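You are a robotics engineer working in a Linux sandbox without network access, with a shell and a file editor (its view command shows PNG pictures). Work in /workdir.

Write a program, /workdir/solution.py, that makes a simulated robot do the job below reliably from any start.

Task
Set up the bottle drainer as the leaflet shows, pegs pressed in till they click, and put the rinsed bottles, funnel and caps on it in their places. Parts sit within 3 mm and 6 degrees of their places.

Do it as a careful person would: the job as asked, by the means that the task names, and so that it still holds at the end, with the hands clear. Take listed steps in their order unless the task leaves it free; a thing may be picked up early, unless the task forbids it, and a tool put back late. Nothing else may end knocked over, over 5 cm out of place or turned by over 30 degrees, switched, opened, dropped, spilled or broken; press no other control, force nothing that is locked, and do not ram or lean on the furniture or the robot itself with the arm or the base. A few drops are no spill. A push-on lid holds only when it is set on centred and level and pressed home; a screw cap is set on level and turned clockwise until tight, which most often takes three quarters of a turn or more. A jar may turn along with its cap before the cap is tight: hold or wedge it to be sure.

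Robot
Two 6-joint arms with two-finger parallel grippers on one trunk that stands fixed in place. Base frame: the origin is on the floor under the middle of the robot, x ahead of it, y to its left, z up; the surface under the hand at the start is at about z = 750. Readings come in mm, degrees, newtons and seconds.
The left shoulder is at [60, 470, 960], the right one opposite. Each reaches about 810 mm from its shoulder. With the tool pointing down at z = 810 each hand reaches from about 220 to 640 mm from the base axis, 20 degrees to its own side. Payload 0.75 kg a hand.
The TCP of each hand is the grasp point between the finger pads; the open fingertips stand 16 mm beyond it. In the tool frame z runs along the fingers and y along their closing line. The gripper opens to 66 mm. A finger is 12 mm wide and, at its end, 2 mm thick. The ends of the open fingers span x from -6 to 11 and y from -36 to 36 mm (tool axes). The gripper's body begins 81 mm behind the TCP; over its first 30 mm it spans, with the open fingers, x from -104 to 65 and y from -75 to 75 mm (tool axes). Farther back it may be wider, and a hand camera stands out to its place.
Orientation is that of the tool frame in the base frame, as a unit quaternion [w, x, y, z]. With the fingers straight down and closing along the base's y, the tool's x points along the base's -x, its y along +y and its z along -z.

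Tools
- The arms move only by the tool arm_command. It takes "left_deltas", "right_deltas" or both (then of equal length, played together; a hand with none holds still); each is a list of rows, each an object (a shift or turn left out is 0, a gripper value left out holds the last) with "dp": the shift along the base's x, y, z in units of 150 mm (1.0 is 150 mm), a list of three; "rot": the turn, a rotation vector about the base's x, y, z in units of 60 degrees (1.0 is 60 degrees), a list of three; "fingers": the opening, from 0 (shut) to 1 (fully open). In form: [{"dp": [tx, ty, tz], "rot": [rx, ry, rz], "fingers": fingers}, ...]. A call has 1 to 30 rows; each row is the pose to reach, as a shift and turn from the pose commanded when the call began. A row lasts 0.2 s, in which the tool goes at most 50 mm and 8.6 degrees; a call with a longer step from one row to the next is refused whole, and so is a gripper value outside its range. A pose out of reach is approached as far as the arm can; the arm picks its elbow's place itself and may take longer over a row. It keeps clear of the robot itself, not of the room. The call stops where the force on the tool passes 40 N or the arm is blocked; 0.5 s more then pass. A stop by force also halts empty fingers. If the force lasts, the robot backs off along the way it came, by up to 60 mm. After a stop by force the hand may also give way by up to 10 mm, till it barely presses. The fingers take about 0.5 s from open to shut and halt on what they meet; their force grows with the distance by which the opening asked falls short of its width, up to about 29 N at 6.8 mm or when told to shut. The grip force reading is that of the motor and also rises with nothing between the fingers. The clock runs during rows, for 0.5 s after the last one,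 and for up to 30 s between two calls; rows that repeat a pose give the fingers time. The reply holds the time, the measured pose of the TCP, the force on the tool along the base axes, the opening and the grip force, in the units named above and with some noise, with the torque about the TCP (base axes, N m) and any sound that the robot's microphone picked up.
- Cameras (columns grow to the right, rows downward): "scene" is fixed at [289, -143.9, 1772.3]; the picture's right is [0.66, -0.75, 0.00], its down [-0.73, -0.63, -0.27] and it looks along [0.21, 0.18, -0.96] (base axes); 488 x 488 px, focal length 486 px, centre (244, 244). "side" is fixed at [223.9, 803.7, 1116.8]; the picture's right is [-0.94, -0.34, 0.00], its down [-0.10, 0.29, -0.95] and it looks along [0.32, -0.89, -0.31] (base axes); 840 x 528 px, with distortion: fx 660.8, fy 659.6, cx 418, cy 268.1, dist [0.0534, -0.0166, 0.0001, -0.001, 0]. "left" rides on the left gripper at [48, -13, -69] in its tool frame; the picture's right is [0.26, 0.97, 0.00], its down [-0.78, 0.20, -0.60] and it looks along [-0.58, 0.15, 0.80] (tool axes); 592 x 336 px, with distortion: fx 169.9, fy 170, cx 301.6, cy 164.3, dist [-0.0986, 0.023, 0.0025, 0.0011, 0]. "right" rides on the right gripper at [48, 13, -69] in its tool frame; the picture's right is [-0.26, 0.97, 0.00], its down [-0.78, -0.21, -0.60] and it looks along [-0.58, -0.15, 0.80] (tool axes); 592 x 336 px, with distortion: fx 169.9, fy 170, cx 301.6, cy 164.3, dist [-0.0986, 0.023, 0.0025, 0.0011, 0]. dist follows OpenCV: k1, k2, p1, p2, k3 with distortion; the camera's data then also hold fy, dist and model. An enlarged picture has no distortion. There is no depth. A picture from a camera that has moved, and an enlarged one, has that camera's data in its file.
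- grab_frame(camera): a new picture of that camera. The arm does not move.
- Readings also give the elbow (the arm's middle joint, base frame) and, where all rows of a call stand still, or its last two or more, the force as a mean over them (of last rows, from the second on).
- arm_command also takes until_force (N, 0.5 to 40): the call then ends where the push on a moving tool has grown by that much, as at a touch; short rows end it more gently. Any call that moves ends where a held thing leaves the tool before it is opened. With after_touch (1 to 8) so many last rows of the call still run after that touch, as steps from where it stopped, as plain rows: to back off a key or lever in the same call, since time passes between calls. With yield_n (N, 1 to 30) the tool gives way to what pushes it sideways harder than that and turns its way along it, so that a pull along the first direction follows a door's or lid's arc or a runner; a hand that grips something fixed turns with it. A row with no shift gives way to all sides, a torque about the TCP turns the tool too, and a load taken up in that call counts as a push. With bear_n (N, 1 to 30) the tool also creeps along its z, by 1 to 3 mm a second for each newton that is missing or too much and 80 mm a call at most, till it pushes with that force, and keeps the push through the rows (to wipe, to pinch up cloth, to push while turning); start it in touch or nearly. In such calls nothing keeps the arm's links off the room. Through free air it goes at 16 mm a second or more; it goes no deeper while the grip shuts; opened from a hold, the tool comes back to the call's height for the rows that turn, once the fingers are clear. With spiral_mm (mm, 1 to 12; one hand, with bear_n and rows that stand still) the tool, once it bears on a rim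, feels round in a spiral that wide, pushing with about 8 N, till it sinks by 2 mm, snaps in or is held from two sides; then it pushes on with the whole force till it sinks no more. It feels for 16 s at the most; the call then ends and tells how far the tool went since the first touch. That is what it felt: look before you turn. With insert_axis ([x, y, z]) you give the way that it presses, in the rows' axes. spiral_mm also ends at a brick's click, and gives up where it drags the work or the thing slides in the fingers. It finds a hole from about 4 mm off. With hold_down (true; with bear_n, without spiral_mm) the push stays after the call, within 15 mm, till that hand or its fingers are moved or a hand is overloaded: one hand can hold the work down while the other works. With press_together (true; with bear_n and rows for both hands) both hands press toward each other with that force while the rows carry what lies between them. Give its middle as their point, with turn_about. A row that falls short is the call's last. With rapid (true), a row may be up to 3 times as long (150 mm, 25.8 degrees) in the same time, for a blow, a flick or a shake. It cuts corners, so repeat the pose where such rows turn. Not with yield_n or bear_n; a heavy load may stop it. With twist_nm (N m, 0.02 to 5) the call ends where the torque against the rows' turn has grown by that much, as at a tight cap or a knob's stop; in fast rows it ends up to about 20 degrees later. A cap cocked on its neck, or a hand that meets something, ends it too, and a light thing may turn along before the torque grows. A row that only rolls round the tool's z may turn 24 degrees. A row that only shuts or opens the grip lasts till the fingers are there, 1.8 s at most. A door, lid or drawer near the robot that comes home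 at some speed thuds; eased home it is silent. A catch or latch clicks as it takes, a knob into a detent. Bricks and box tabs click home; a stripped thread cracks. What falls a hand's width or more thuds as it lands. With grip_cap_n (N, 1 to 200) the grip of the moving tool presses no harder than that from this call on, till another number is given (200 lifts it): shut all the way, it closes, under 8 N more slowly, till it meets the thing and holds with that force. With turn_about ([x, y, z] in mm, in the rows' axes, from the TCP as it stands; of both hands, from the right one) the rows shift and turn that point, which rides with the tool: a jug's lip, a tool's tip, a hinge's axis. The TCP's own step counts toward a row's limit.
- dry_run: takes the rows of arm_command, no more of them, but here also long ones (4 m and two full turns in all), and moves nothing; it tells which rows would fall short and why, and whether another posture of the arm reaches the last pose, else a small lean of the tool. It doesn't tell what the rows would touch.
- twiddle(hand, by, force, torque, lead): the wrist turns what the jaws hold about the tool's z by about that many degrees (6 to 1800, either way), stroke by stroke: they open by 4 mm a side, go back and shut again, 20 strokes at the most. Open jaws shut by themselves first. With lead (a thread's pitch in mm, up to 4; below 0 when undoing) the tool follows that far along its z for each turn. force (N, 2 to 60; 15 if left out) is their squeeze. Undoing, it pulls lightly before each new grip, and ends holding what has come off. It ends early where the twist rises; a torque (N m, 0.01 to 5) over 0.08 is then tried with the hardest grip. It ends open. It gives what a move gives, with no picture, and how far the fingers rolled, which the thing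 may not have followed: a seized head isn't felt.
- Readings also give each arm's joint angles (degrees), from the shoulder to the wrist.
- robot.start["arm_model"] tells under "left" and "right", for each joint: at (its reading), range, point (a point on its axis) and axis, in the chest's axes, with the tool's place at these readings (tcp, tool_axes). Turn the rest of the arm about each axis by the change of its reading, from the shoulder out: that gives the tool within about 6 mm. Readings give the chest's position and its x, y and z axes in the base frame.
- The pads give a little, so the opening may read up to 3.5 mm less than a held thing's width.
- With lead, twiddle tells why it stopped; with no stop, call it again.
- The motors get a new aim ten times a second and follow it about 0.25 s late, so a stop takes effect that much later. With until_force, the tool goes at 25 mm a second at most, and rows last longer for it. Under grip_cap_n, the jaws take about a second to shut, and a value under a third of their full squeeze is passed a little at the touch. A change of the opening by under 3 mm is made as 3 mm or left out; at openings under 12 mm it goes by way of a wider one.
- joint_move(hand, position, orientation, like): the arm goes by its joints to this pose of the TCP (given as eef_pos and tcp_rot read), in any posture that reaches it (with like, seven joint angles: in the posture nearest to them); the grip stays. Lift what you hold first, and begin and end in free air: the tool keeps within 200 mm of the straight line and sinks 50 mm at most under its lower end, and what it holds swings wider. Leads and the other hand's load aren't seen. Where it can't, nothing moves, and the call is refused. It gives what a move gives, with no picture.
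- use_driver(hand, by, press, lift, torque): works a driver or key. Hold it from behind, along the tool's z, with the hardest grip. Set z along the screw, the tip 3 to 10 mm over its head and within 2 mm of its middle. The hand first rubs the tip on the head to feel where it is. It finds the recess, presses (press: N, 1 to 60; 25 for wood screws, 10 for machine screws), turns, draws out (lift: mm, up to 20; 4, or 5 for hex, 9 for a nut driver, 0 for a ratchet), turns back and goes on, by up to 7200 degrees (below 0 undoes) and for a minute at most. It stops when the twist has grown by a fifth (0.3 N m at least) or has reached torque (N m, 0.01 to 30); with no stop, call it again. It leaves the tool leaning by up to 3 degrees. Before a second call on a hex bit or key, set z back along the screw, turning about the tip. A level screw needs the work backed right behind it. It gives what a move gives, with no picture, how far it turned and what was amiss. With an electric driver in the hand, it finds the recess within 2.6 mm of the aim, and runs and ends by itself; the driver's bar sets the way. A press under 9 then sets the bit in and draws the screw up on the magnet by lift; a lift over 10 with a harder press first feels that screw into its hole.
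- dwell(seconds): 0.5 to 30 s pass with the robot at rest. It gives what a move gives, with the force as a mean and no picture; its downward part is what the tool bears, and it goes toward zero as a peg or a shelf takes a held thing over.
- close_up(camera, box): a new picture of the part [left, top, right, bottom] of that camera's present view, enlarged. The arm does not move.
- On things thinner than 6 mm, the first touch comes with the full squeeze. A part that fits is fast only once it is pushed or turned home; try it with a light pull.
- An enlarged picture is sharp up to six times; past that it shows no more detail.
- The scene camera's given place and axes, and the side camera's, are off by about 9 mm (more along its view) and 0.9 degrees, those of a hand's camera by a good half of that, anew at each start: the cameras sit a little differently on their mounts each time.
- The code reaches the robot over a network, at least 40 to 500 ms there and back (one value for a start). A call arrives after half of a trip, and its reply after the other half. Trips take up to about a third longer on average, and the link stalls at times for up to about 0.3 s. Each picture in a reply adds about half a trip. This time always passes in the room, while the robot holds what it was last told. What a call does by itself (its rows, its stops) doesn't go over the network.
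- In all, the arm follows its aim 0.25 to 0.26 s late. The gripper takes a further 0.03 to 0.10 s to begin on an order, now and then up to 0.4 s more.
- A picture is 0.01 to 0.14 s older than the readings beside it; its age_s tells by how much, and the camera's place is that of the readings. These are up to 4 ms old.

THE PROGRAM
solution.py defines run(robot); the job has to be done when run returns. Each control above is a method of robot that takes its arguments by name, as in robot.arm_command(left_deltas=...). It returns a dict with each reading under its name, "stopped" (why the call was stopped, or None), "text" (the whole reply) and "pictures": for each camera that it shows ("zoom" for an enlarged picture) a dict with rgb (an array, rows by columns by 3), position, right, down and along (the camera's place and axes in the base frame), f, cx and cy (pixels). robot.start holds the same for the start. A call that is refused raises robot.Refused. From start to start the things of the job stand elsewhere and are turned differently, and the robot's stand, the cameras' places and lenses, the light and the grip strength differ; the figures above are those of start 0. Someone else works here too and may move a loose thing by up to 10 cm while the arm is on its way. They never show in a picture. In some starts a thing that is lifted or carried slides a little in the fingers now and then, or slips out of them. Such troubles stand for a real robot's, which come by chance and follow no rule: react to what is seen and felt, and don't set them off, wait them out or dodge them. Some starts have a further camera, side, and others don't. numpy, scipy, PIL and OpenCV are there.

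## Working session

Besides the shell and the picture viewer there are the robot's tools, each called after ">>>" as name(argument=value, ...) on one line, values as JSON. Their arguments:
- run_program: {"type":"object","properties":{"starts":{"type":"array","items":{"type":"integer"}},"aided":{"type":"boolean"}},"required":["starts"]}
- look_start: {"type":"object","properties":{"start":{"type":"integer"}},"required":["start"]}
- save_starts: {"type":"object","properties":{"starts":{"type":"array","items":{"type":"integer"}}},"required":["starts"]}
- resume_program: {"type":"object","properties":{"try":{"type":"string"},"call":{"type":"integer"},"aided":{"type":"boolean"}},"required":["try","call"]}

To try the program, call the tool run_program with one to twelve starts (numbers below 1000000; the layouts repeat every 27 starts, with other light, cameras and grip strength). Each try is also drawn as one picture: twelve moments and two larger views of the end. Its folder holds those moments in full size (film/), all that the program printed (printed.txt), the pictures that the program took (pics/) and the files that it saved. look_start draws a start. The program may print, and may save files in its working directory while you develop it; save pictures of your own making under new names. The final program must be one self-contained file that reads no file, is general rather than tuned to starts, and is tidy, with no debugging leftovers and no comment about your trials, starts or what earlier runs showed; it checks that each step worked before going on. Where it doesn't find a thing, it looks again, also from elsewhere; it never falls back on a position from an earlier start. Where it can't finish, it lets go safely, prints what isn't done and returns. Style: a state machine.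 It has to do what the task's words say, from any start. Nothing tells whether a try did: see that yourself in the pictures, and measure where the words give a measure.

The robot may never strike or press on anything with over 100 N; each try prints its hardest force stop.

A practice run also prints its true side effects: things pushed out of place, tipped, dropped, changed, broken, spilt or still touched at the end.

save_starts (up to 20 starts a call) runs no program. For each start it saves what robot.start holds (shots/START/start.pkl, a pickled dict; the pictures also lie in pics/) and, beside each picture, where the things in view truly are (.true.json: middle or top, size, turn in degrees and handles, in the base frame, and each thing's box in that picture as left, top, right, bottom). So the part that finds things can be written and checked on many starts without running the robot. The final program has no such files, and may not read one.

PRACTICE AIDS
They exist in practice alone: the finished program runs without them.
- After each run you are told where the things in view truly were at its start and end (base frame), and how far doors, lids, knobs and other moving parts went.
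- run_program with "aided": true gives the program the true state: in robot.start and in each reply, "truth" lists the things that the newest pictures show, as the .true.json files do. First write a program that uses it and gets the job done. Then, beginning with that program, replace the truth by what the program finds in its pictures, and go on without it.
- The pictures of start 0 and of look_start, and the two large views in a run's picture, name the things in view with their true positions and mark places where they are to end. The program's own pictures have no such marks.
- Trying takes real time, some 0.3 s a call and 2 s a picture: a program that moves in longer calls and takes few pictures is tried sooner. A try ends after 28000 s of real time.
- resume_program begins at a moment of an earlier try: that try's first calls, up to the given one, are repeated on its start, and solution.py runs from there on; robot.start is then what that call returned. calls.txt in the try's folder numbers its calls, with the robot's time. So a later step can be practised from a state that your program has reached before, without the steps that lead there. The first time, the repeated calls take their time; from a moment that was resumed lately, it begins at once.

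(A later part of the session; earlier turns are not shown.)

```bash
cd /workdir; cat src/e_plan.py
```

```text
# ---------------------------------------------------------------- planning

def clearances(solids, balls):
    """Each ball's distance from the nearest solid, up to 40 mm."""
    gaps = np.full(balls.shape[:-1], 40.0)
    flat, out = balls.reshape(-1, 4), gaps.reshape(-1)
    for solid in solids if len(flat) else ():
        size = np.abs(solid.pose[:3, :3]) @ solid.half + 40
        near = np.flatnonzero(np.abs(flat[:, Z] - solid.pose[Z, 3]) < size[Z] + flat[:, 3])
        near = near[(np.abs(flat[near, :2] - at(solid.pose)[:2]) < size[:2] + flat[near, 3:]).all(1)]
        out[near] = np.minimum(out[near], solid.distance(flat[near, :3]) - flat[near, 3])
    return gaps


def gap_between(balls, others):
    apart = cdist(balls.reshape(-1, 4)[:, :3], others[:, :3]) - others[:, 3]
    return (apart.min(-1).reshape(balls.shape[:-1]) - balls[..., 3]).min(-1)


def strain(q):
    """A cost of postures that are stretched or near a limit; infinite beyond one."""
    room = np.nan_to_num(np.minimum(q - LIMITS[:, 0], LIMITS[:, 1] - q), nan=-1)
    cost = (ramp(room, np.array([10, 12, 25, 15, 20, 12]), 0) ** 2 * [1, 1, 2, 1, 1, 1]).sum(-1)
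    return np.where((room > 0).all(-1), cost, np.inf)


def crowding(gaps, least, plenty):
    return np.where(gaps > least, 3 * ramp(gaps, plenty, least) ** 2, np.inf)


def rate(arm, ways, opening, solids):
    """The cost of each row of tool poses, from the arm's strain and the hand's room."""
    q = arm.joints(ways)
    cost = strain(q).max(-1) + np.nan_to_num(np.ptp(q, axis=-2).max(-1) / 60) ** 2
    good = np.isfinite(cost)
    if good.any():
        gaps = clearances(solids, arm.balls(q[good], opening, load=False)).min(-2)
        tips = np.flatnonzero(hand_balls(arm.side, opening)[:, Z] > -10)
        cost[good] += crowding(gaps[:, tips].min(-1), 0, 4) + crowding(np.delete(gaps, tips, -1).min(-1), 2, 14)
    return cost


def grips(shape):
    """Poses of the tool in a thing's frame, with the cost of carrying and of setting the thing so."""
    top, rolls = shape.top, [0, 180]
    if shape.kind == 'peg':
        ideal, setting = 45, np.r_[grid([38, 50], [35, 45, 52, 60, 68], [0], [4]), grid([44], [60, 68], [0], [12.5])]
        carrying = np.r_[grid([top - 14], [0, 25, 45, 65], rolls, [4]), grid([top - 24], [70, 90, 110], rolls, [12.5])]
    elif shape.kind == 'rail':
        ideal, setting, carrying = 25, grid([24], [0, 15, 25, 35, 45], rolls, [9]), np.zeros((0, 4))
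    elif shape.kind == 'cap':
        ideal, setting = 25, grid([12], [0, 15, 25, 35, 42, 48], rolls, [8])
        carrying = np.r_[grid([9], [60, 90], rolls, [6]), grid([5], [140, 160, 180], rolls, [12])]
    elif shape.kind == 'funnel':
        ideal, setting = 30, grid([48, 59], [10, 20, 30, 40, 50, 60, 75], rolls, [7])
        carrying = grid([56], [0, 90], rolls, [7])
    else:
        ideal, setting = 60, grid(top - np.array([14, 26, 45]), [35, 45, 55, 65, 75, 90], rolls, [5])
        carrying = np.r_[grid([36, 48], [70, 90, 110, 125], rolls, [5]), grid([top - 14], [110, 140, 180], rolls, [5])]
    height, tilt, roll, depth = np.r_[setting, carrying].T
    poses = shift(np.outer(height, [0, 0, 1])) @ aimed(0, tilt, roll) @ shift(np.outer(depth, [0, 0, -1]) - [1.5, 0, 0])
    body = hand_balls(1, shape.width + 6)
    gaps = clearances(shape.solids, carry_balls(poses, body[body[:, Z] < -50])).min(-1)
    to_carry = crowding(gaps, 2, 8) + (depth > 10) * 1.5
    to_set = np.where(np.arange(len(poses)) < len(setting), ((tilt - ideal) / 40) ** 2 + roll / 360, np.inf)
    fit = np.isfinite(to_carry)
    return poses[fit], to_carry[fit], to_set[fit]


def roomy(shape):
    """The opening with which the fingers go around a thing."""
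    return min(OPEN, shape.width + (10 if shape.kind == 'cap' else 16))


def loose(shape):
    """The opening with which the fingers let a thing go."""
    return shape.width + {'cap': 7, 'bottle': 14}.get(shape.kind, 10)


def hover_height(thing):
    """How far above its place a thing is clear of what it goes on or into."""
    if thing.shape.kind in ('bottle', 'funnel'):
        return thing.base.shape.top - thing.place[Z, 3] + 10
    return {'peg': 19.0, 'rail': 20.0, 'cap': 23.0}[thing.shape.kind]


STANDOFF, LIFT, HANDOVER_COST = 45.0, 30.0, 2.5
LINE_OF_SIGHT = np.array([-.15, 0, .989])      # of a hand's camera past the fingers, in the tool frame
SPOUT_DROPS = (2.0, 12.0, 24.0, 36.0, 48.0)
Move = namedtuple('Move', 'cost arm grip drop', defaults=(0.0,))     # grip: the tool's pose in the thing's frame


def cheapest(moves):
    return min(moves, key=lambda move: move.cost)


class Room:
    """Where things stand, and what the arms can do there."""

    def __init__(self, things):
        self.things, self.deck, self.centre, self.trays = things, None, None, []
        self.furniture = [block((100, 1100), (-900, 900), (600, TABLE)), block((-300, 165), (-700, 700), (600, 835))]

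    def pose(self, thing):
        return thing.pose if thing.seat is None else self.deck @ thing.seat

    def move(self, correction):
        self.deck = correction @ self.deck
        for solids in (self.furniture, self.trays):
            solids[:] = [solid.placed(correction) for solid in solids]
        for thing in self.things:
            thing.pose = None if thing.pose is None else correction @ thing.pose

    def add_tray(self, shape, pose):
        x, y = shape.corners.max(0)[:2]
        self.trays += [solid.placed(level(pose, 0)) for solid in open_box(x, y, 4, TABLE, TRAY, TRAY_RIM)]

    def add_backdrop(self):
        """The leaflet and the basket, as near as they may stand behind the drainer."""
        self.centre = x, y = at(self.deck)[:2]
        board = block((0, 60), (-170, 340), (0, 290)).placed(shift(x + 118, y, TABLE) @ spin(Y, 22))
        self.furniture += [board, block((x + 80, x + 400), (y - 450, y - 165), (TABLE, TABLE + 85))]

    def fixtures(self):
        drainer = [solid.placed(self.deck) for solid in open_box(98, 128, 3, TABLE - DECK, 0, 5)]
        return self.furniture + self.trays + drainer

    def solids(self, *leaving_out):
        return self.fixtures() + [solid.placed(self.pose(thing)) for thing in self.things
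                                  if thing not in leaving_out and self.pose(thing) is not None
                                  for solid in thing.shape.solids]

    def floor(self, point):
        """The height of the table, tray or deck under a point."""
        heights = np.array([TABLE, TRAY, DECK])
        probes = np.c_[np.tile(point[:2], (3, 1)), heights - 1.5, np.zeros(3)]
        return heights[clearances(self.fixtures()[len(self.furniture):], probes) < 0].max(initial=TABLE)

    def allot(self, thing):
        """Gives a place the one of the like loose parts that stands most in the open."""
        alike = [other for other in self.things
                 if other.shape is thing.shape and other.colour == thing.colour and other.seat is None]
        found = [other for other in alike if other.pose is not None]
        if found:
            best = max(found, key=lambda other: other.pose[Y, 3] if thing.shape is CAP else other.slot or -999)
            for key in ('pose', 'slot'):
                vars(thing)[key], vars(best)[key] = vars(best)[key], vars(thing)[key]

    def takes(self, arm, thing, poses, where=None):
        """For each grip, the best way to take a thing from where it is, or from elsewhere."""
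        poses = thing.shape.turns @ poses[:, None]
        tools = (self.pose(thing) if where is None else where) @ poses
        ways = [tools @ shift(0, 0, -STANDOFF), tools @ shift(0, 0, -18), tools, shift(0, 0, LIFT) @ tools]
        cost = rate(arm, np.stack(ways, 2), roomy(thing.shape), self.solids(thing))
        return [Move(row.min(), arm, turned_grips[row.argmin()]) for turned_grips, row in zip(poses, cost)]

    def sets(self, arm, thing, poses):
        """For each grip, the best way to set a thing in its place."""
        poses, solids, moves = thing.shape.turns @ poses[:, None], self.solids(thing), []
        for drop in SPOUT_DROPS if thing.shape is FUNNEL else (0.0,):
            tools = shift(0, 0, drop) @ self.deck @ thing.place @ poses
            ways = [shift(0, 0, height) @ tools for height in np.linspace(0, hover_height(thing) - drop, 4)]
            cost = rate(arm, np.stack(ways + [tools @ shift(0, 0, -30)], 2), loose(thing.shape), solids) + drop / 12
            moves.append([Move(row.min(), arm, turned_grips[row.argmin()], drop)
                          for turned_grips, row in zip(poses, cost)])
        return [cheapest(choices) for choices in zip(*moves)]

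    def final_grips(self, arm, thing):
        """The grips with which an arm can set a thing, the best first."""
        poses, to_carry, to_set = grips(thing.shape)
        fit = np.isfinite(to_set)
        moves = [Move(move.cost + cost, arm, pose) for move, pose, cost
                 in zip(self.sets(arm, thing, poses[fit]), poses[fit], (to_carry + to_set)[fit])]
        return sorted((move for move in moves if np.isfinite(move.cost)), key=lambda move: move.cost)

    def fetching(self, arms, thing):
        """The best way to take a thing, and whether it has to change hands then."""
        poses, to_carry, _ = grips(thing.shape)
        finals = {arm: self.final_grips(arm, thing) for arm in arms}
        direct, passed = [Move(np.inf, None, None)], [Move(np.inf, None, None)]
        for arm, moves in finals.items():
            takes = self.takes(arm, thing, np.array([move.grip for move in moves])) if moves else []
            direct += [take._replace(cost=take.cost + move.cost) for take, move in zip(takes, moves)]
        for giver, taker in (arms, arms[::-1]):
            if finals[taker] and finals[taker][0].cost + HANDOVER_COST < cheapest(direct).cost:
                takes = [take._replace(cost=take.cost + cost)
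                         for take, cost in zip(self.takes(giver, thing, poses), to_carry)]
                for take in sorted(takes, key=lambda take: take.cost)[:24]:
                    if take.cost + finals[taker][0].cost + HANDOVER_COST < cheapest(direct + passed).cost:
                        second = (finals[taker] if thing.shape is FUNNEL
                                  else second_grips(thing.shape, take, finals[taker]))[0]
                        passed.append(take._replace(cost=take.cost + HANDOVER_COST + second.cost))
        best = cheapest(direct + passed)
        if not np.isfinite(best.cost):
            raise Trouble(f'no hand can bring the {thing.name} to its place')
        return best, best.cost < cheapest(direct).cost

    def relay(self, thing, first, seconds):
        """Where on the table, in front of the drainer, one hand leaves a thing for the other: the tool's pose."""
        choices = []
        for y in np.arange(-80, 81, 20):
            where = level(self.deck @ shift(-142, y, 0), TABLE)
            if clearances(self.solids(thing)[1:], carry_balls(where, thing.shape.balls)).min() > 10:
                leave = self.takes(first.arm, thing, first.grip[None], where)[0]
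                take = cheapest(self.takes(seconds[0].arm, thing, np.array([move.grip for move in seconds]), where))
                choices.append(Move(leave.cost + take.cost, first.arm, where @ leave.grip))
        if not choices or not np.isfinite(cheapest(choices).cost):
            raise Trouble(f'there is no spot to leave the {thing.name} for the other hand')
        return cheapest(choices).grip

    def meeting(self, thing, first, seconds):
        """Where in the air one hand gives a thing to the other: its pose, and the taker's move."""
        middle = shift(-thing.shape.middle)
        attitudes = twist(np.c_[np.zeros((2500, 3)), Rotation.random(2500, 1).as_rotvec(degrees=True)])
        points = grid([270, 340, 410], [-90, 0, 90], [1010, 1080])
        poses = (shift(points)[:, None] @ attitudes @ middle).reshape(-1, 4, 4)
        giving = first.arm.joints(poses @ first.grip)
        cost = strain(giving) + np.abs(giving - first.arm.q).max(-1) / 150 + (poses[:, Z, 3] - 1000) / 200
        poses, cost, solids = poses[np.isfinite(cost)], cost[np.isfinite(cost)], self.solids(thing)
        backs = shift(np.outer([0, STANDOFF, 2 * STANDOFF], [0, 0, -1]))
        for second in seconds:
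            ways = [move.arm.joints((poses @ move.grip)[:, None] @ backs) for move in (first, second)]
            total = cost + second.cost + sum(strain(q).max(-1) + np.ptp(q, axis=1).max(-1) / 50 for q in ways)
            for k in np.argsort(total)[:min(60, np.isfinite(total).sum())]:
                hands = [move.arm.balls(q[k], OPEN, load=False) for move, q in zip((first, second), ways)]
                hands.append(carry_balls(poses[k], thing.shape.balls))
                if (min(clearances(solids, balls).min() for balls in hands) > 35
                        and gap_between(hands[0][0, -9:], hands[1][0, -9:]) > 30):
                    return poses[k], second
        raise Trouble(f'the hands cannot meet to pass the {thing.name}')


def second_grips(shape, first, moves):
    """The ways in which a second hand can grip what the first one holds, the best first."""
    backs = shift(np.outer([0, 20, STANDOFF], [0, 0, -1]))
    holding = carry_balls(first.grip, hand_balls(first.arm.side, shape.width))
    leaving = carry_balls(first.grip @ backs, hand_balls(first.arm.side, loose(shape))).reshape(-1, 4)
    found = []
    for move in moves[:12]:
        poses = shape.turns @ move.grip
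        coming = carry_balls(poses[:, None] @ backs, hand_balls(move.arm.side, roomy(shape)))
        gripping = carry_balls(poses, hand_balls(move.arm.side, shape.width))
        gaps = np.minimum(gap_between(coming, holding).min(-1), gap_between(gripping, leaving))
        found += [Move(move.cost + cost, move.arm, pose) for pose, cost in zip(poses, crowding(gaps, 2, 12))]
    return sorted(found, key=lambda move: move.cost)


def route(room, arm, goal, other, opening=None):
    """Waypoints to some joint angles, and the room to spare on them; the shoulder lifts the arm as needed."""
    solids, others = room.solids(arm.held), other.balls()
    lifts = grid([0, 4, 8, 13, 19, 27], [0, 4, 8, 13, 19, 27])
    best = None
    for lift in lifts[np.argsort(lifts.sum(1) + lifts.max(1) / 2)]:
        corners = [arm.q, arm.q - lift[0] * np.eye(6)[1], goal - lift[1] * np.eye(6)[1], goal]
        q = np.concatenate([np.linspace(a, b, 2 + int(np.abs(b - a).max() / 2)) for a, b in zip(corners, corners[1:])])
        balls = arm.balls(q, max(arm.opening, opening or 0))
        gaps = clearances(solids, balls).min(-1)
        gaps[::3] = np.minimum(gaps[::3], gap_between(balls[::3, ::3], others[::3]) - 10)
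        gone = np.r_[0, np.cumsum(norm(np.diff(at(arm.tool(q)), axis=0)))]
        needed = np.minimum(25, np.minimum(gaps[0] - 3 + .2 * gone, gaps[-1] - 3 + .2 * (gone[-1] - gone)))
        spare = (gaps - needed).min()
        if best is None or spare > best[0]:
            best = spare, [corners[k + 1] for k in (0, 1) if lift[k] for _ in range(2)]
        if spare >= 0:
            break
    return best[::-1]


def lookouts(room, arm, target, distances, lowest):
    """Postures in which a hand's camera sees a point past the fingers, and the lines of sight."""
    attitudes = aimed(*grid(np.arange(-180, 180, 20), np.arange(0, 91, 15), np.arange(-180, 180, 30)).T)
    sight = attitudes[:, :3, :3] @ LINE_OF_SIGHT
    steep = -sight[:, Z] > np.sin(np.radians(lowest))
    attitudes, sight = attitudes[steep], sight[steep]
    eyes = np.concatenate([shift(target - far * sight) @ attitudes for far in distances])
    q, sight = arm.joints(eyes @ shift(-at(arm.mount))), np.tile(sight, (len(distances), 1))
    good = strain(q) < 1.2
    good[good] = clearances(room.solids(), arm.balls(q[good], OPEN)[:, ::2]).min(-1) > 38
    return q[good], sight[good]


def outposts(room, watcher, worker, ways, points):
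    """Postures from which an idle hand sees some points from the side, clear of the working hand; the best first."""
    target = (at(room.deck) + points.mean(0)) / 2
    q, sight = lookouts(room, watcher, target, (300, 370, 440), 24)
    toward = target - at(watcher.camera())
    if 250 < norm(toward) < 480 and toward @ watcher.tool()[:3, :3] @ LINE_OF_SIGHT > .97 * norm(toward):
        q, sight = np.r_[[watcher.q], q], np.r_[[toward / norm(toward)], sight]
    postures = worker.joints(ways)
    hand, lenses = worker.balls(postures, load=False)[:, ::2], at(watcher.camera(q))
    lines = points[:, None] + np.linspace(.08, .6, 14)[:, None] * (lenses[:, None] - points)[:, :, None]
    lines = np.concatenate([lines, np.zeros(lines.shape[:-1] + (1,))], -1)
    blocked = np.minimum(clearances(room.solids(), lines).min(-1), gap_between(lines, hand[0])) < 3
    own, far = points.mean(0) - at(worker.camera(postures[0])), np.abs(q - watcher.q).max(1)
    cost = (strain(q) + 4 * blocked.mean(1) + 2.5 * (sight @ own / norm(own)) ** 2 + 6 * (sight[:, Z] + .6) ** 2
            + norm(lenses - target) / 200 + np.minimum(far, 8 + far / 10) / 10)
    q = q[np.argsort(cost)[:200]]
    return q[gap_between(watcher.balls(q, OPEN)[:, ::2], np.r_[hand.reshape(-1, 4), worker.balls()]) > 45]


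def telling_postures(arm, q, deck, count):
    """Those among some postures whose pictures of the deck tell most about an arm's errors."""
    loose_errors = ARM_FREEDOM * np.r_[np.ones(12), 10, 10, 1]
    seen = np.array([inv(arm.camera(q, arm.errors + step)) @ deck for step in .01 * np.diag(loose_errors)])
    slopes = np.moveaxis(untwist(inv(inv(arm.camera(q)) @ deck) @ seen), 0, -1) / .01
    news = np.einsum('nia,nib,i->nab', slopes, slopes, np.array([.4, .4, .6, .15, .15, .08]) ** -2.)
    known, chosen, last = np.eye(15), [], arm.q
    for _ in range(count):
        gain = np.linalg.slogdet(known + news)[1] - np.abs(q - last).max(1) / 150
        known, last = known + news[gain.argmax()], q[gain.argmax()]
        chosen.append(last)
    ordered = [arm.q]
    while chosen:
        ordered.append(chosen.pop(int(np.argmin([np.abs(p - ordered[-1]).max() for p in chosen]))))
    return ordered[1:]


def fit_errors(arms, sightings, deck):
    """Fits the arms' errors and the deck's pose to the deck as their cameras saw it."""
    def unpack(values):
        errors = dict(zip(arms, values[3:].reshape(-1, 15) * ARM_FREEDOM))
        return errors, deck @ twist([20 * values[0], 20 * values[1], 0, 0, 0, 2 * values[2]])

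    def misses(values):
        errors, pose = unpack(values)
        return np.concatenate([values] + [weight @ untwist(inv(arm.camera(q, errors[arm]) @ seen) @ pose)
                                          for arm, q, seen, weight in sightings])
    start = np.concatenate([np.zeros(3)] + [arm.errors / ARM_FREEDOM for arm in arms])
    result = least_squares(misses, start, loss='soft_l1', f_scale=2, max_nfev=25, xtol=1e-4)
    errors, pose = unpack(result.x)
    for arm in arms:
        arm.errors = errors[arm]
    return pose, np.abs(result.fun[len(start):].reshape(-1, 6)).max(1)
```

```bash
cd /workdir; cat src/f_eyes.py
```

```text
# ---------------------------------------------------------------- looking

RESTING = [8, 8, .8, .4, .4, 5]         # how far a guess may be off: along and about x, y and z
LEANING = [8, 8, 5, 6, 6, 6]
IN_HAND = [4, .8, 4, 1.5, 5, 3]
SEATED = [3, 3, 2, 3, 3, 5]
REGIONS = {'left': ((-260, 160), (90, 480)), 'middle': ((-260, 160), (-200, 200)), 'right': ((-270, 140), (-480, -90))}


def attitudes(shape, fallen=False):
    """The ways in which a thing rests on a plane: as it was laid out, or as it may lie after a fall."""
    if not fallen:
        rests = [spin(Y, -90) if shape.kind == 'bottle' else np.eye(4)]
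    elif shape.kind == 'bottle':
        rests = [spin(Y, -90), spin(X, 180), spin(X, 90)]
    else:
        rests = [spin(Y, tilt) for tilt in {'peg': [92], 'funnel': [0, 108], 'cap': [0, 90], 'rail': [0]}[shape.kind]]
    poses = []
    for rest in rests:
        rest = shift(0, 0, -carry_balls(rest, shape.balls).dot([0, 0, 1, -1]).min()) @ rest
        upright = shape.round and abs(rest[Z, Z]) > .99
        poses.append(spin(Z, np.arange(1 if upright else 30) * 12.0) @ rest)
    return np.concatenate(poses)


class Eyes:
    """Takes pictures and finds things in them."""

    def __init__(self, robot, arms, room):
        self.robot, self.arms, self.room = robot, {arm.name: arm for arm in arms}, room
        self.scene = camera_pose(robot.start['pictures']['scene'])
        self.white = {camera: np.array([212., 212., 192.]) for camera in ('scene', 'left', 'right')}

    def look(self, camera, points, whole=False):
        """A view of some points, enlarged as far as they allow; the arms are masked out."""
        pose = self.scene if camera == 'scene' else self.arms[camera].camera()
        first = self.robot.start['pictures'][camera]
        size, local = np.array(first['rgb'].shape[1::-1]), carry(inv(pose), points)
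        local[:, Z] = np.maximum(local[:, Z], np.abs(local[:, :2]).max(1) / 2)
        pixels = cv2.projectPoints(local, np.zeros(3), np.zeros(3), lens(first), first.get('dist'))[0][:, 0]
        low, high = np.clip(pixels.min(0) - 8, 0, size), np.clip(pixels.max(0) + 8, 0, size)
        half = size * max(((high - low) / size).max(), 1 / 6) / 2
        if whole or half[X] > .42 * size[X]:
            picture = self.robot.grab_frame(camera=camera)['pictures'][camera]
        else:
            middle = np.clip((low + high) / 2, half + .01, size - half - .01)
            picture = self.robot.close_up(camera=camera, box=[*middle - half, *middle + half])['pictures']['zoom']
        view = View(picture, pose, self.white[camera])
        view.camera = camera
        for arm in self.arms.values():
            balls = arm.balls(load=False) + [0, 0, 0, 1.5 if arm.name == camera else 4]
            view.hide_balls(balls[view.project(balls[:, :3])[1] < local[:, Z].max()])
        return view

    def without_clutter(self, view, thing=None, point=None):
        """The view with the other things masked out, or those that may stand in front of a point."""
        cover = np.zeros_like(view.hidden)
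        for other in self.room.things:
            pose = self.room.pose(other)
            if other is not thing and pose is not None:
                middle = carry(pose, [other.shape.middle])[0]
                if point is None or norm(middle - at(view.pose)) < norm(point - at(view.pose)):
                    cover |= view.silhouette(other.shape, pose)
        return view.masked(cover, 5)

    def fit(self, views, thing, guess, spread, about=None, reach=6.0):
        middle = carry(guess, [thing.shape.middle])[0]
        views = [self.without_clutter(view, thing, middle) for view in views]
        return Fit(views, thing.shape, thing.colour, guess, spread, about, reach)

    def fit_deck(self, view, guess, spread, reach):
        return Fit([self.without_clutter(view)], DRAINER, 'white', guess, spread, guess, reach)

    def search_deck(self, view, middle, half, turns, spread):
        """Finds the drainer in a view from a rough idea of where it is."""
        hits = spot(view, DRAINER, 'white', shift(0, 0, DECK) @ spin(Z, turns), middle, half)
        fits = []
        for _, pose in hits[:3]:
            if self.room.deck is not None and view.camera == 'scene':
                self.room.deck = pose
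            elif not fits:
                self.white[view.camera] = whiteness(view, pose)
                view.rgb = (view.raw / self.white[view.camera]).astype(np.float32)
            fits.append(self.fit_deck(view, pose, spread, 12))
        return max(fits, key=lambda fit: fit.support)

    def find_drainer(self):
        """The first sight of the drainer also levels the scene camera."""
        room, first = self.room, self.room.deck is None
        view = self.look('scene', grid([240, 740], [-340, 250], [TABLE]))
        free = np.array([1, 1, first, first, first, 1]) + .03
        fit = self.search_deck(view, (480, -50), (190, 200), np.arange(-24, 25, 4), free * [15, 15, 12, 1, 1, 4])
        room.deck = fit.pose
        fit = self.fit_deck(self.look('scene', around(DRAINER, fit.pose, 15)), fit.pose, free * [5, 5, 9, 1, 1, 2], 4)
        room.deck = None if first and fit.support < .5 else level(fit.pose, DECK)
        if fit.support < .5:
            raise Trouble('the drainer is not to be seen')
        if first:
            self.scene = room.deck @ inv(fit.pose) @ self.scene
            room.add_backdrop()

    def region(self, name):
        """A scene view of a part of the table, with its middle and half size."""
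        limits = np.array(REGIONS[name], float) + self.room.centre[:, None]
        view = self.look('scene', grid(*limits, [TABLE, TABLE + 60]))
        return view, limits.mean(1), np.ptp(limits, axis=1) / 2 - 20

    def find_tray(self, region, shape, colour):
        view, middle, half = region
        hits = spot(view, shape, colour, shift(0, 0, TRAY_RIM) @ spin(Z, np.arange(-12, 13, 3)), middle, half)
        fits = [Fit([view], shape, colour, pose, [8, 8, 2, .4, .4, 6], reach=5) for _, pose in hits[:3]]
        pose = max(fits, key=lambda fit: fit.support).pose
        self.room.add_tray(shape, pose)
        return pose

    def search(self, region, thing, fallen):
        """The best fit of a thing in a region, among the spots where nothing known lies."""
        view, middle, half = region
        shape, free, fits = thing.shape, self.without_clutter(view), []
        hits = spot(free, shape, thing.colour, shift(0, 0, TRAY) @ attitudes(shape, fallen), middle, half, 3)
        for score, pose in hits[:12 if fallen else 6]:
            centre = carry(pose, [shape.middle])
            seen = view.back(view.project(centre)[0], centre[0, Z] + self.room.floor(centre[0]) - TRAY)
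            if score > .15:
                fits.append(self.fit([view], thing, shift((seen - centre)[0]) @ pose, RESTING, reach=5))
        return max((fit for fit in fits if fit.seen > 40), key=lambda fit: fit.support, default=None)

    def find_parts(self):
        """Finds the trays and whatever is neither in its place nor in a hand."""
        room, regions = self.room, {name: self.region(name) for name in ('left', 'right')}
        room.trays = []
        self.find_tray(regions['left'], BOTTLE_TRAY, 'black')
        holder = level(self.find_tray(regions['right'], PARTS_TRAY, 'blue'), HOLDER_TOP) @ shift(69, 0, 0)
        holder = level(Fit([regions['right'][0]], HOLDER, 'black', holder, RESTING).pose, HOLDER_TOP)
        room.trays += [solid.placed(holder) for solid in HOLDER.solids]
        held = [arm.held for arm in self.arms.values()]
        loose_things = [thing for thing in room.things if thing.seat is None and thing not in held]
        for thing in loose_things:
            thing.pose = None if thing.slot is None else holder @ shift(0, thing.slot, 0)
        for fallen, enough in ((False, .7), (True, .7), (True, .5)):
            for thing in loose_things:
                if thing.pose is None and (fallen or thing.shape.kind != 'peg'):
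                    if fallen and 'middle' not in regions:
                        regions['middle'] = self.region('middle')
                    names = regions if fallen else ['right' if thing.shape in (CAP, RAIL) else 'left']
                    fits = [fit for fit in (self.search(regions[name], thing, fallen) for name in names) if fit]
                    best = max(fits, key=lambda fit: fit.support, default=None)
                    thing.pose = best.pose if best and best.support > enough else None

    def compare(self, arm, other, thing, guess, spread, about=None):
        """Finds the deck and a thing near it with both hands' cameras: the deck as this arm meets it, and a fit."""
        room = self.room
        points = np.r_[around(DRAINER, room.deck, 0), around(thing.shape, guess, 5)]
        side, own = self.look(other.name, points), self.look(arm.name, points, whole=True)
        fit = self.fit_deck(side.masked(side.silhouette(thing.shape, guess), 15), room.deck, [3, 3, 1, .25, .25, 1], 6)
        if fit.support < .45 and fit.seen > 80:
            raise Trouble('the drainer is not where it was')
        deck = seen = fit.pose if fit.seen > 80 else room.deck
        room.deck = level(deck, DECK)
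        fit = self.fit_deck(own.masked(own.silhouette(thing.shape, guess), 15), room.deck, [1.5, 1.5, 1, .25, .25, .3], 2.5)
        deck = fit.pose if fit.support > .6 and fit.seen > 40 else room.deck
        side.pose = deck @ inv(seen) @ side.pose
        return deck, self.fit([own, side], thing, guess, spread, about)
```

```bash
cd /workdir; cat src/g_job.py
```

```text
# ---------------------------------------------------------------- the job

DOWN = np.array([0, 0, -12.0])
MOST_TRIES, MOST_TROUBLES = 6, 40


class Job:
    """The state machine. Each state is a method that returns the next one."""

    def __init__(self, robot):
        self.arms = self.right, self.left = Arm(robot, 'right'), Arm(robot, 'left')
        self.room = Room(leaflet())
        self.eyes = Eyes(robot, self.arms, self.room)
        self.thing = self.move = self.deck = None
        self.calibrated, self.troubles, self.reviews = False, 0, 0

    # ---- what the states have in common

    def other(self, arm):
        return self.left if arm is self.right else self.right

    def parking(self, arm):
        return arm.joints(shift(250, 590 * arm.side, 1090) @ aimed(0, 0))

    def way_to(self, arm, q, opening=None, ahead=()):
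        """Waypoints to a posture; an idle hand makes room for it and for the postures ahead."""
        other = self.other(arm)
        if not np.isfinite(q).all():
            raise Trouble(f'the {arm.name} arm cannot reach there')
        path, spare = route(self.room, arm, q, other, opening)
        near = min(gap_between(arm.balls(posture), other.balls()) for posture in (q, *ahead))
        if (spare < 0 or near < 30) and not other.held and np.abs(other.q - self.parking(other)).max() > 5:
            other.follow(route(self.room, other, self.parking(other), arm)[0] + [self.parking(other)])
            path, spare = route(self.room, arm, q, other, opening)
        if spare < -20:
            raise Trouble(f'there is no free way for the {arm.name} arm')
        arm.trim = np.zeros(6)
        return path

    def travel(self, arm, q, opening=None):
        if np.abs(q - arm.q).max() > 4:
            arm.follow(self.way_to(arm, q, opening) + [q], opening)

    def approach(self, arm, tool, goal, opening=None):
        """Travels to a pose and comes to rest there, ready to go on toward a goal."""
        path = self.way_to(arm, arm.joints(tool), opening, arm.joints(between(tool, goal, 2)))
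        onward = at(goal) - at(tool)
        arm.settle(tool, 15 * onward / norm(onward), rounds=1, path=path, opening=opening)

    def station(self, worker, ways, points):
        """Puts the idle hand's camera where it sees some points from the side, clear of the working hand."""
        watcher = self.other(worker)
        for q in outposts(self.room, watcher, worker, ways, points)[:8]:
            if np.abs(q - watcher.q).max() < 4:
                return
            path, spare = route(self.room, watcher, q, worker, OPEN)
            if spare >= 0:
                return watcher.follow(path + [q] * 3, OPEN)
        watcher.follow(route(self.room, watcher, self.parking(watcher), worker)[0] + [self.parking(watcher)])

    def grasp(self, move, guess, giver=None):
        """Looks at the thing from close by and closes the fingers on it."""
        arm, thing, eyes = move.arm, self.thing, self.eyes
        tool = guess @ move.grip
        self.approach(arm, tool @ shift(0, 0, -STANDOFF * (2 if giver else 1)), tool, roomy(thing.shape))
        if giver:
            arm.steer(tool @ shift(0, 0, -STANDOFF), 10)
        views = [eyes.look(hand.name, around(thing.shape, guess, 12)) for hand in (arm, giver) if hand]
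        if giver:
            fit = eyes.fit(views, thing, guess, np.add(IN_HAND, 1), giver.tool())
        else:
            fit = eyes.fit(views, thing, guess, RESTING)
            fit = fit if fit.support > .6 else eyes.fit(views, thing, guess, LEANING, reach=9)
        if fit.support < .5:
            raise Trouble(f'the {thing.name} is not where it was')
        tool = fit.pose @ move.grip
        arm.settle(tool @ shift(0, 0, -30), 15 * tool[:3, Z], within=1.5, rounds=2)
        arm.steer(tool)
        arm.fingers(0)
        if not arm.holds(thing.shape):
            raise Trouble(f'the fingers did not close on the {thing.name}')
        arm.held, arm.grip = thing, inv(arm.tool()) @ fit.pose
        arm.grip[Y, 3] -= at(arm.grip @ shift(0, 0, at(move.grip @ shift(1.5, 0, 6))[Z]))[Y]

    def release(self, arm, distance=STANDOFF):
        arm.fingers(loose(arm.held.shape), rows=2)
        arm.held = None
        arm.glide(-distance * arm.tool()[:3, Z])

    def measure(self):
        """Finds where the deck is and how the thing sits in the fingers."""
        arm, thing = self.move.arm, self.thing
        if not arm.holds(thing.shape):
            raise Trouble(f'the {thing.name} has left the fingers')
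        self.deck, fit = self.eyes.compare(arm, self.other(arm), thing, arm.tool() @ arm.grip, IN_HAND, arm.tool())
        if fit.support < .4:
            raise Trouble(f'the {thing.name} is not to be made out in the fingers')
        slide = norm(carry(fit.pose, thing.shape.corners) - carry(arm.tool() @ arm.grip, thing.shape.corners)).max()
        arm.grip = inv(arm.tool()) @ fit.pose
        return slide

    def over_place(self, height):
        """The tool's pose with the held thing at some height over its place."""
        place, grip = self.deck @ self.thing.place, inv(self.move.arm.grip)
        turns = self.thing.shape.turns
        turn = turns[np.argmin(norm(untwist(turns @ grip @ inv(self.move.grip))[:, 3:]))]
        return shift(0, 0, height) @ place @ turn @ grip

    def offset(self):
        """Where the held thing is, from its place."""
        arm = self.move.arm
        return at(inv(self.deck @ self.thing.place) @ arm.tool() @ arm.grip)

    # ---- the states

    def start(self):
        for arm in self.arms:
            arm.rest_at(arm.q - [0, 12, 0, 0, 0, 0])
            arm.follow([self.parking(arm) - [0, 12, 0, 0, 0, 0], self.parking(arm)], OPEN)
        return self.survey

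    def survey(self):
        """Finds the drainer, the trays and the parts in the scene camera's pictures."""
        if self.room.deck is not None:
            for arm in self.arms:
                self.travel(arm, self.parking(arm))
        self.eyes.find_drainer()
        self.eyes.find_parts()
        return self.choose if self.calibrated else self.calibrate

    def calibrate(self):
        """Each hand's camera looks at the deck from several postures, which shows its arm's errors."""
        eyes, room, sightings, deck = self.eyes, self.room, [], self.room.deck
        for arm in self.arms:
            q, _ = lookouts(room, arm, at(deck), (230, 290, 360), 42)
            count = 0
            for posture in telling_postures(arm, q, deck, 6):
                arm.follow(self.way_to(arm, posture) + [posture] * 3, OPEN)
                doubt = 18 if count > 1 else 45
                view = eyes.look(arm.name, around(DRAINER, deck, doubt))
                fit = eyes.search_deck(view, at(deck), (doubt + 10,) * 2, yaw(deck) + np.arange(-8, 9, 4),
                                       [20, 20, 15, 4, 4, 5])
                if fit.support > .6:
                    doubts = inv(fit.information) + np.diag([.3, .3, .3, .05, .05, .05]) ** 2
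                    sightings.append((arm, arm.q, inv(view.pose) @ fit.pose, np.linalg.cholesky(inv(doubts)).T))
                    deck, misses = fit_errors(self.arms, sightings, deck)
                    count += 1
            if count < 4 or (misses > 4).sum() > 1:
                raise Trouble(f'the {arm.name} camera did not see the drainer well')
            if arm is self.right:
                self.travel(arm, self.parking(arm))
        correction = deck @ inv(room.deck)
        eyes.scene = correction @ eyes.scene
        room.move(correction)
        self.calibrated = True
        return self.draw_near if room.deck[X, 3] > 550 else self.choose

    def draw_near(self):
        """Pulls a drainer that stands at the end of the arms' reach a little nearer, by its front wall."""
        arm, room = self.right, self.room
        tilts, rolls = grid([15, 22, 30, 38, 45], [0, 180]).T
        tools = shift(np.outer(8.5 * np.sin(np.radians(tilts)) - 5.5, [0, 0, 1])) @ aimed(90, tilts, rolls)
        tools = room.deck @ shift(-93, 0, 0) @ tools @ shift(-1.5, 0, -16)
        tool = tools[np.argmin(strain(arm.joints(shift(0, 0, LIFT) @ tools)) + tilts / 100)]
        self.approach(arm, shift(0, 0, LIFT) @ tool, tool, 26)
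        arm.settle(shift(0, 0, LIFT) @ tool, DOWN, within=1.2)
        arm.steer(tool)
        arm.fingers(0)
        arm.glide(-44 * room.deck[:3, X], pace=4)
        arm.ease()
        arm.fingers(26)
        arm.glide([0, 0, LIFT])
        return self.survey

    def choose(self):
        """Goes on with the first part of the leaflet that is not in its place."""
        for arm in self.arms:
            if arm.held:
                self.thing, self.move = arm.held, Move(0, arm, inv(arm.grip))
                return self.align if arm.held.tries < MOST_TRIES else self.put_back
        due = [thing for thing in self.room.things if not thing.done and thing.tries < MOST_TRIES
               and (thing.base is None or thing.base.done)]
        self.thing = due[0] if due else None
        if self.thing is None:
            return self.review
        if self.thing.seat is None:
            self.room.allot(self.thing)
        return self.fetch

    def fetch(self):
        thing, room = self.thing, self.room
        if room.pose(thing) is None:
            raise Trouble(f'the {thing.name} is not to be seen')
        self.move, passing = room.fetching(self.arms, thing)
        arm, lift = self.move.arm, LIFT if thing.seat is None else hover_height(thing) + 8
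        self.grasp(self.move, room.pose(thing))
        thing.home, thing.pose, thing.seat, thing.slot = arm.tool() @ arm.grip, None, None, None
        arm.glide([0, 0, lift])
        if not passing:
            return self.align
        return self.relay if thing.shape is FUNNEL else self.hand_over

    def hand_over(self):
        """One hand gives the thing to the other in the air."""
        thing, giver = self.thing, self.move.arm
        first = Move(0, giver, inv(giver.grip))
        finals = self.room.final_grips(self.other(giver), thing)
        pose, second = self.room.meeting(thing, first, second_grips(thing.shape, first, finals)[:6] if finals else [])
        q = giver.joints(pose @ first.grip)
        giver.follow(self.way_to(giver, q) + [q] * 3)
        self.grasp(second, giver.tool() @ giver.grip, giver)
        self.move = second
        self.release(giver, 2 * STANDOFF)
        return self.align

    def relay(self):
        """One hand leaves the thing on the table for the other."""
        arm = self.move.arm
        self.put_down(self.room.relay(self.thing, Move(0, arm, inv(arm.grip)),
                                      self.room.final_grips(self.other(arm), self.thing)))
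        return self.fetch

    def put_down(self, tool):
        arm = self.move.arm
        self.approach(arm, shift(0, 0, LIFT) @ tool, tool)
        arm.settle(shift(0, 0, LIFT) @ tool, DOWN, within=1.2)
        arm.steer(tool)
        self.thing.pose = arm.tool() @ arm.grip
        self.release(arm)

    def put_back(self):
        """Returns a thing that cannot be set to where it came from."""
        arm, thing = self.move.arm, self.thing
        move = self.room.takes(arm, thing, inv(arm.grip)[None], thing.home)[0]
        self.put_down(thing.home @ move.grip)
        return self.choose

    def align(self):
        """Brings the held thing to rest straight over its place."""
        arm, thing, room = self.move.arm, self.thing, self.room
        self.move, self.deck, hover = room.sets(arm, thing, inv(arm.grip)[None])[0], room.deck, hover_height(thing)
        if not np.isfinite(self.move.cost):
            return self.relay if thing.shape is FUNNEL else self.hand_over
        ways = np.array([self.over_place(height) for height in (hover + 12, hover / 2, 0)])
        self.approach(arm, ways[0], ways[-1])
        self.station(arm, ways, carry(room.deck @ thing.place, np.outer([hover - 10, hover + 10, hover + 30], [0, 0, 1])))
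        self.measure()
        for _ in range(4):
            arm.settle(self.over_place(hover), DOWN, within=.7)
            if self.measure() < 2.5 and norm(self.offset()[:2]) < 1.3:
                return self.press if thing.shape.kind in ('peg', 'rail') else self.lower
        raise Trouble(f'the {thing.name} does not come to rest over its place')

    def press(self):
        """Presses a peg or the rail home, till it is heard to snap in."""
        arm, thing = self.move.arm, self.thing
        arm.sounds, point = '', at(self.deck @ thing.place)
        aims = arm.aim + arm.line(arm.tool(), self.over_place(4), 3) - arm.q
        arm.push(np.r_[aims, aims[[-1] * 3]], point, [0] * len(aims) + [2, 4, 4])
        entered = self.offset()[Z] < (9.5 if thing.shape.kind == 'peg' else 5.5)
        for forces in ([6, 8, 10, 12, 12], [14, 16, 16], [18, 20, 22, 22]) if entered else ():
            if 'snap' not in arm.sounds:
                arm.push(aims[-1], point, forces)
        arm.ease()
        if 'snap' not in arm.sounds:
            arm.glide([0, 0, LIFT])
            raise Trouble(f'the {thing.name} did not snap in')
        thing.seat, thing.done = thing.place, True
        self.release(arm)
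        return self.choose

    def lower(self):
        """Lets a bottle, the funnel or a cap down onto its peg or stud."""
        arm, thing, end = self.move.arm, self.thing, self.move.drop + .5
        for height in (hover_height(thing) - 35, end + 40, end + 10, end + 4, end):
            if end <= height < self.offset()[Z] - 2:
                arm.steer(self.over_place(height))
        if self.offset()[Z] > end + 6:
            arm.glide([0, 0, hover_height(thing) + 10 - self.offset()[Z]])
            raise Trouble(f'the {thing.name} did not go down into its place')
        thing.seat = thing.place @ level(inv(self.deck @ thing.place) @ arm.tool() @ arm.grip, 0)
        self.release(arm)
        return self.check

    def check(self):
        """Looks at how the thing sits, now that it is let go."""
        arm, thing = self.move.arm, self.thing
        deck, fit = self.eyes.compare(arm, self.other(arm), thing, self.room.pose(thing), SEATED)
        if fit.support < .3:
            thing.seat = None
            raise Trouble(f'the {thing.name} is not in its place')
        thing.seat = inv(deck) @ fit.pose
        thing.done = all(np.less(thing.miss(), (3, 5)))
        thing.tries += not thing.done
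        return self.choose

    def review(self):
        return self.finish

    def recover(self):
        """After a step that failed: frees the hands, then looks at everything anew."""
        self.troubles += 1
        if self.thing:
            self.thing.tries += 1
        for arm in self.arms:
            if arm.held and not arm.holds(arm.held.shape):
                arm.held = None
            if not arm.held and arm.opening < OPEN - 3:
                arm.fingers(min(OPEN, arm.opening + 16))
                arm.glide(-STANDOFF * arm.tool()[:3, Z])
        return self.survey if self.troubles < MOST_TROUBLES else self.finish

    def finish(self):
        for arm in self.arms:
            self.travel(arm, self.parking(arm))
        undone = [thing.name for thing in self.room.things if not thing.done]
        print('Not done: ' + ', '.join(undone) if undone else 'The drainer is set up and loaded.')


def run(robot):
    job = Job(robot)
    state = job.start
    while state:
        try:
            state = state()
        except (Trouble, robot.Refused) as trouble:
            print(f'{state.__name__}: {trouble}')
            state = job.recover if job.troubles < MOST_TROUBLES + 3 else None
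```

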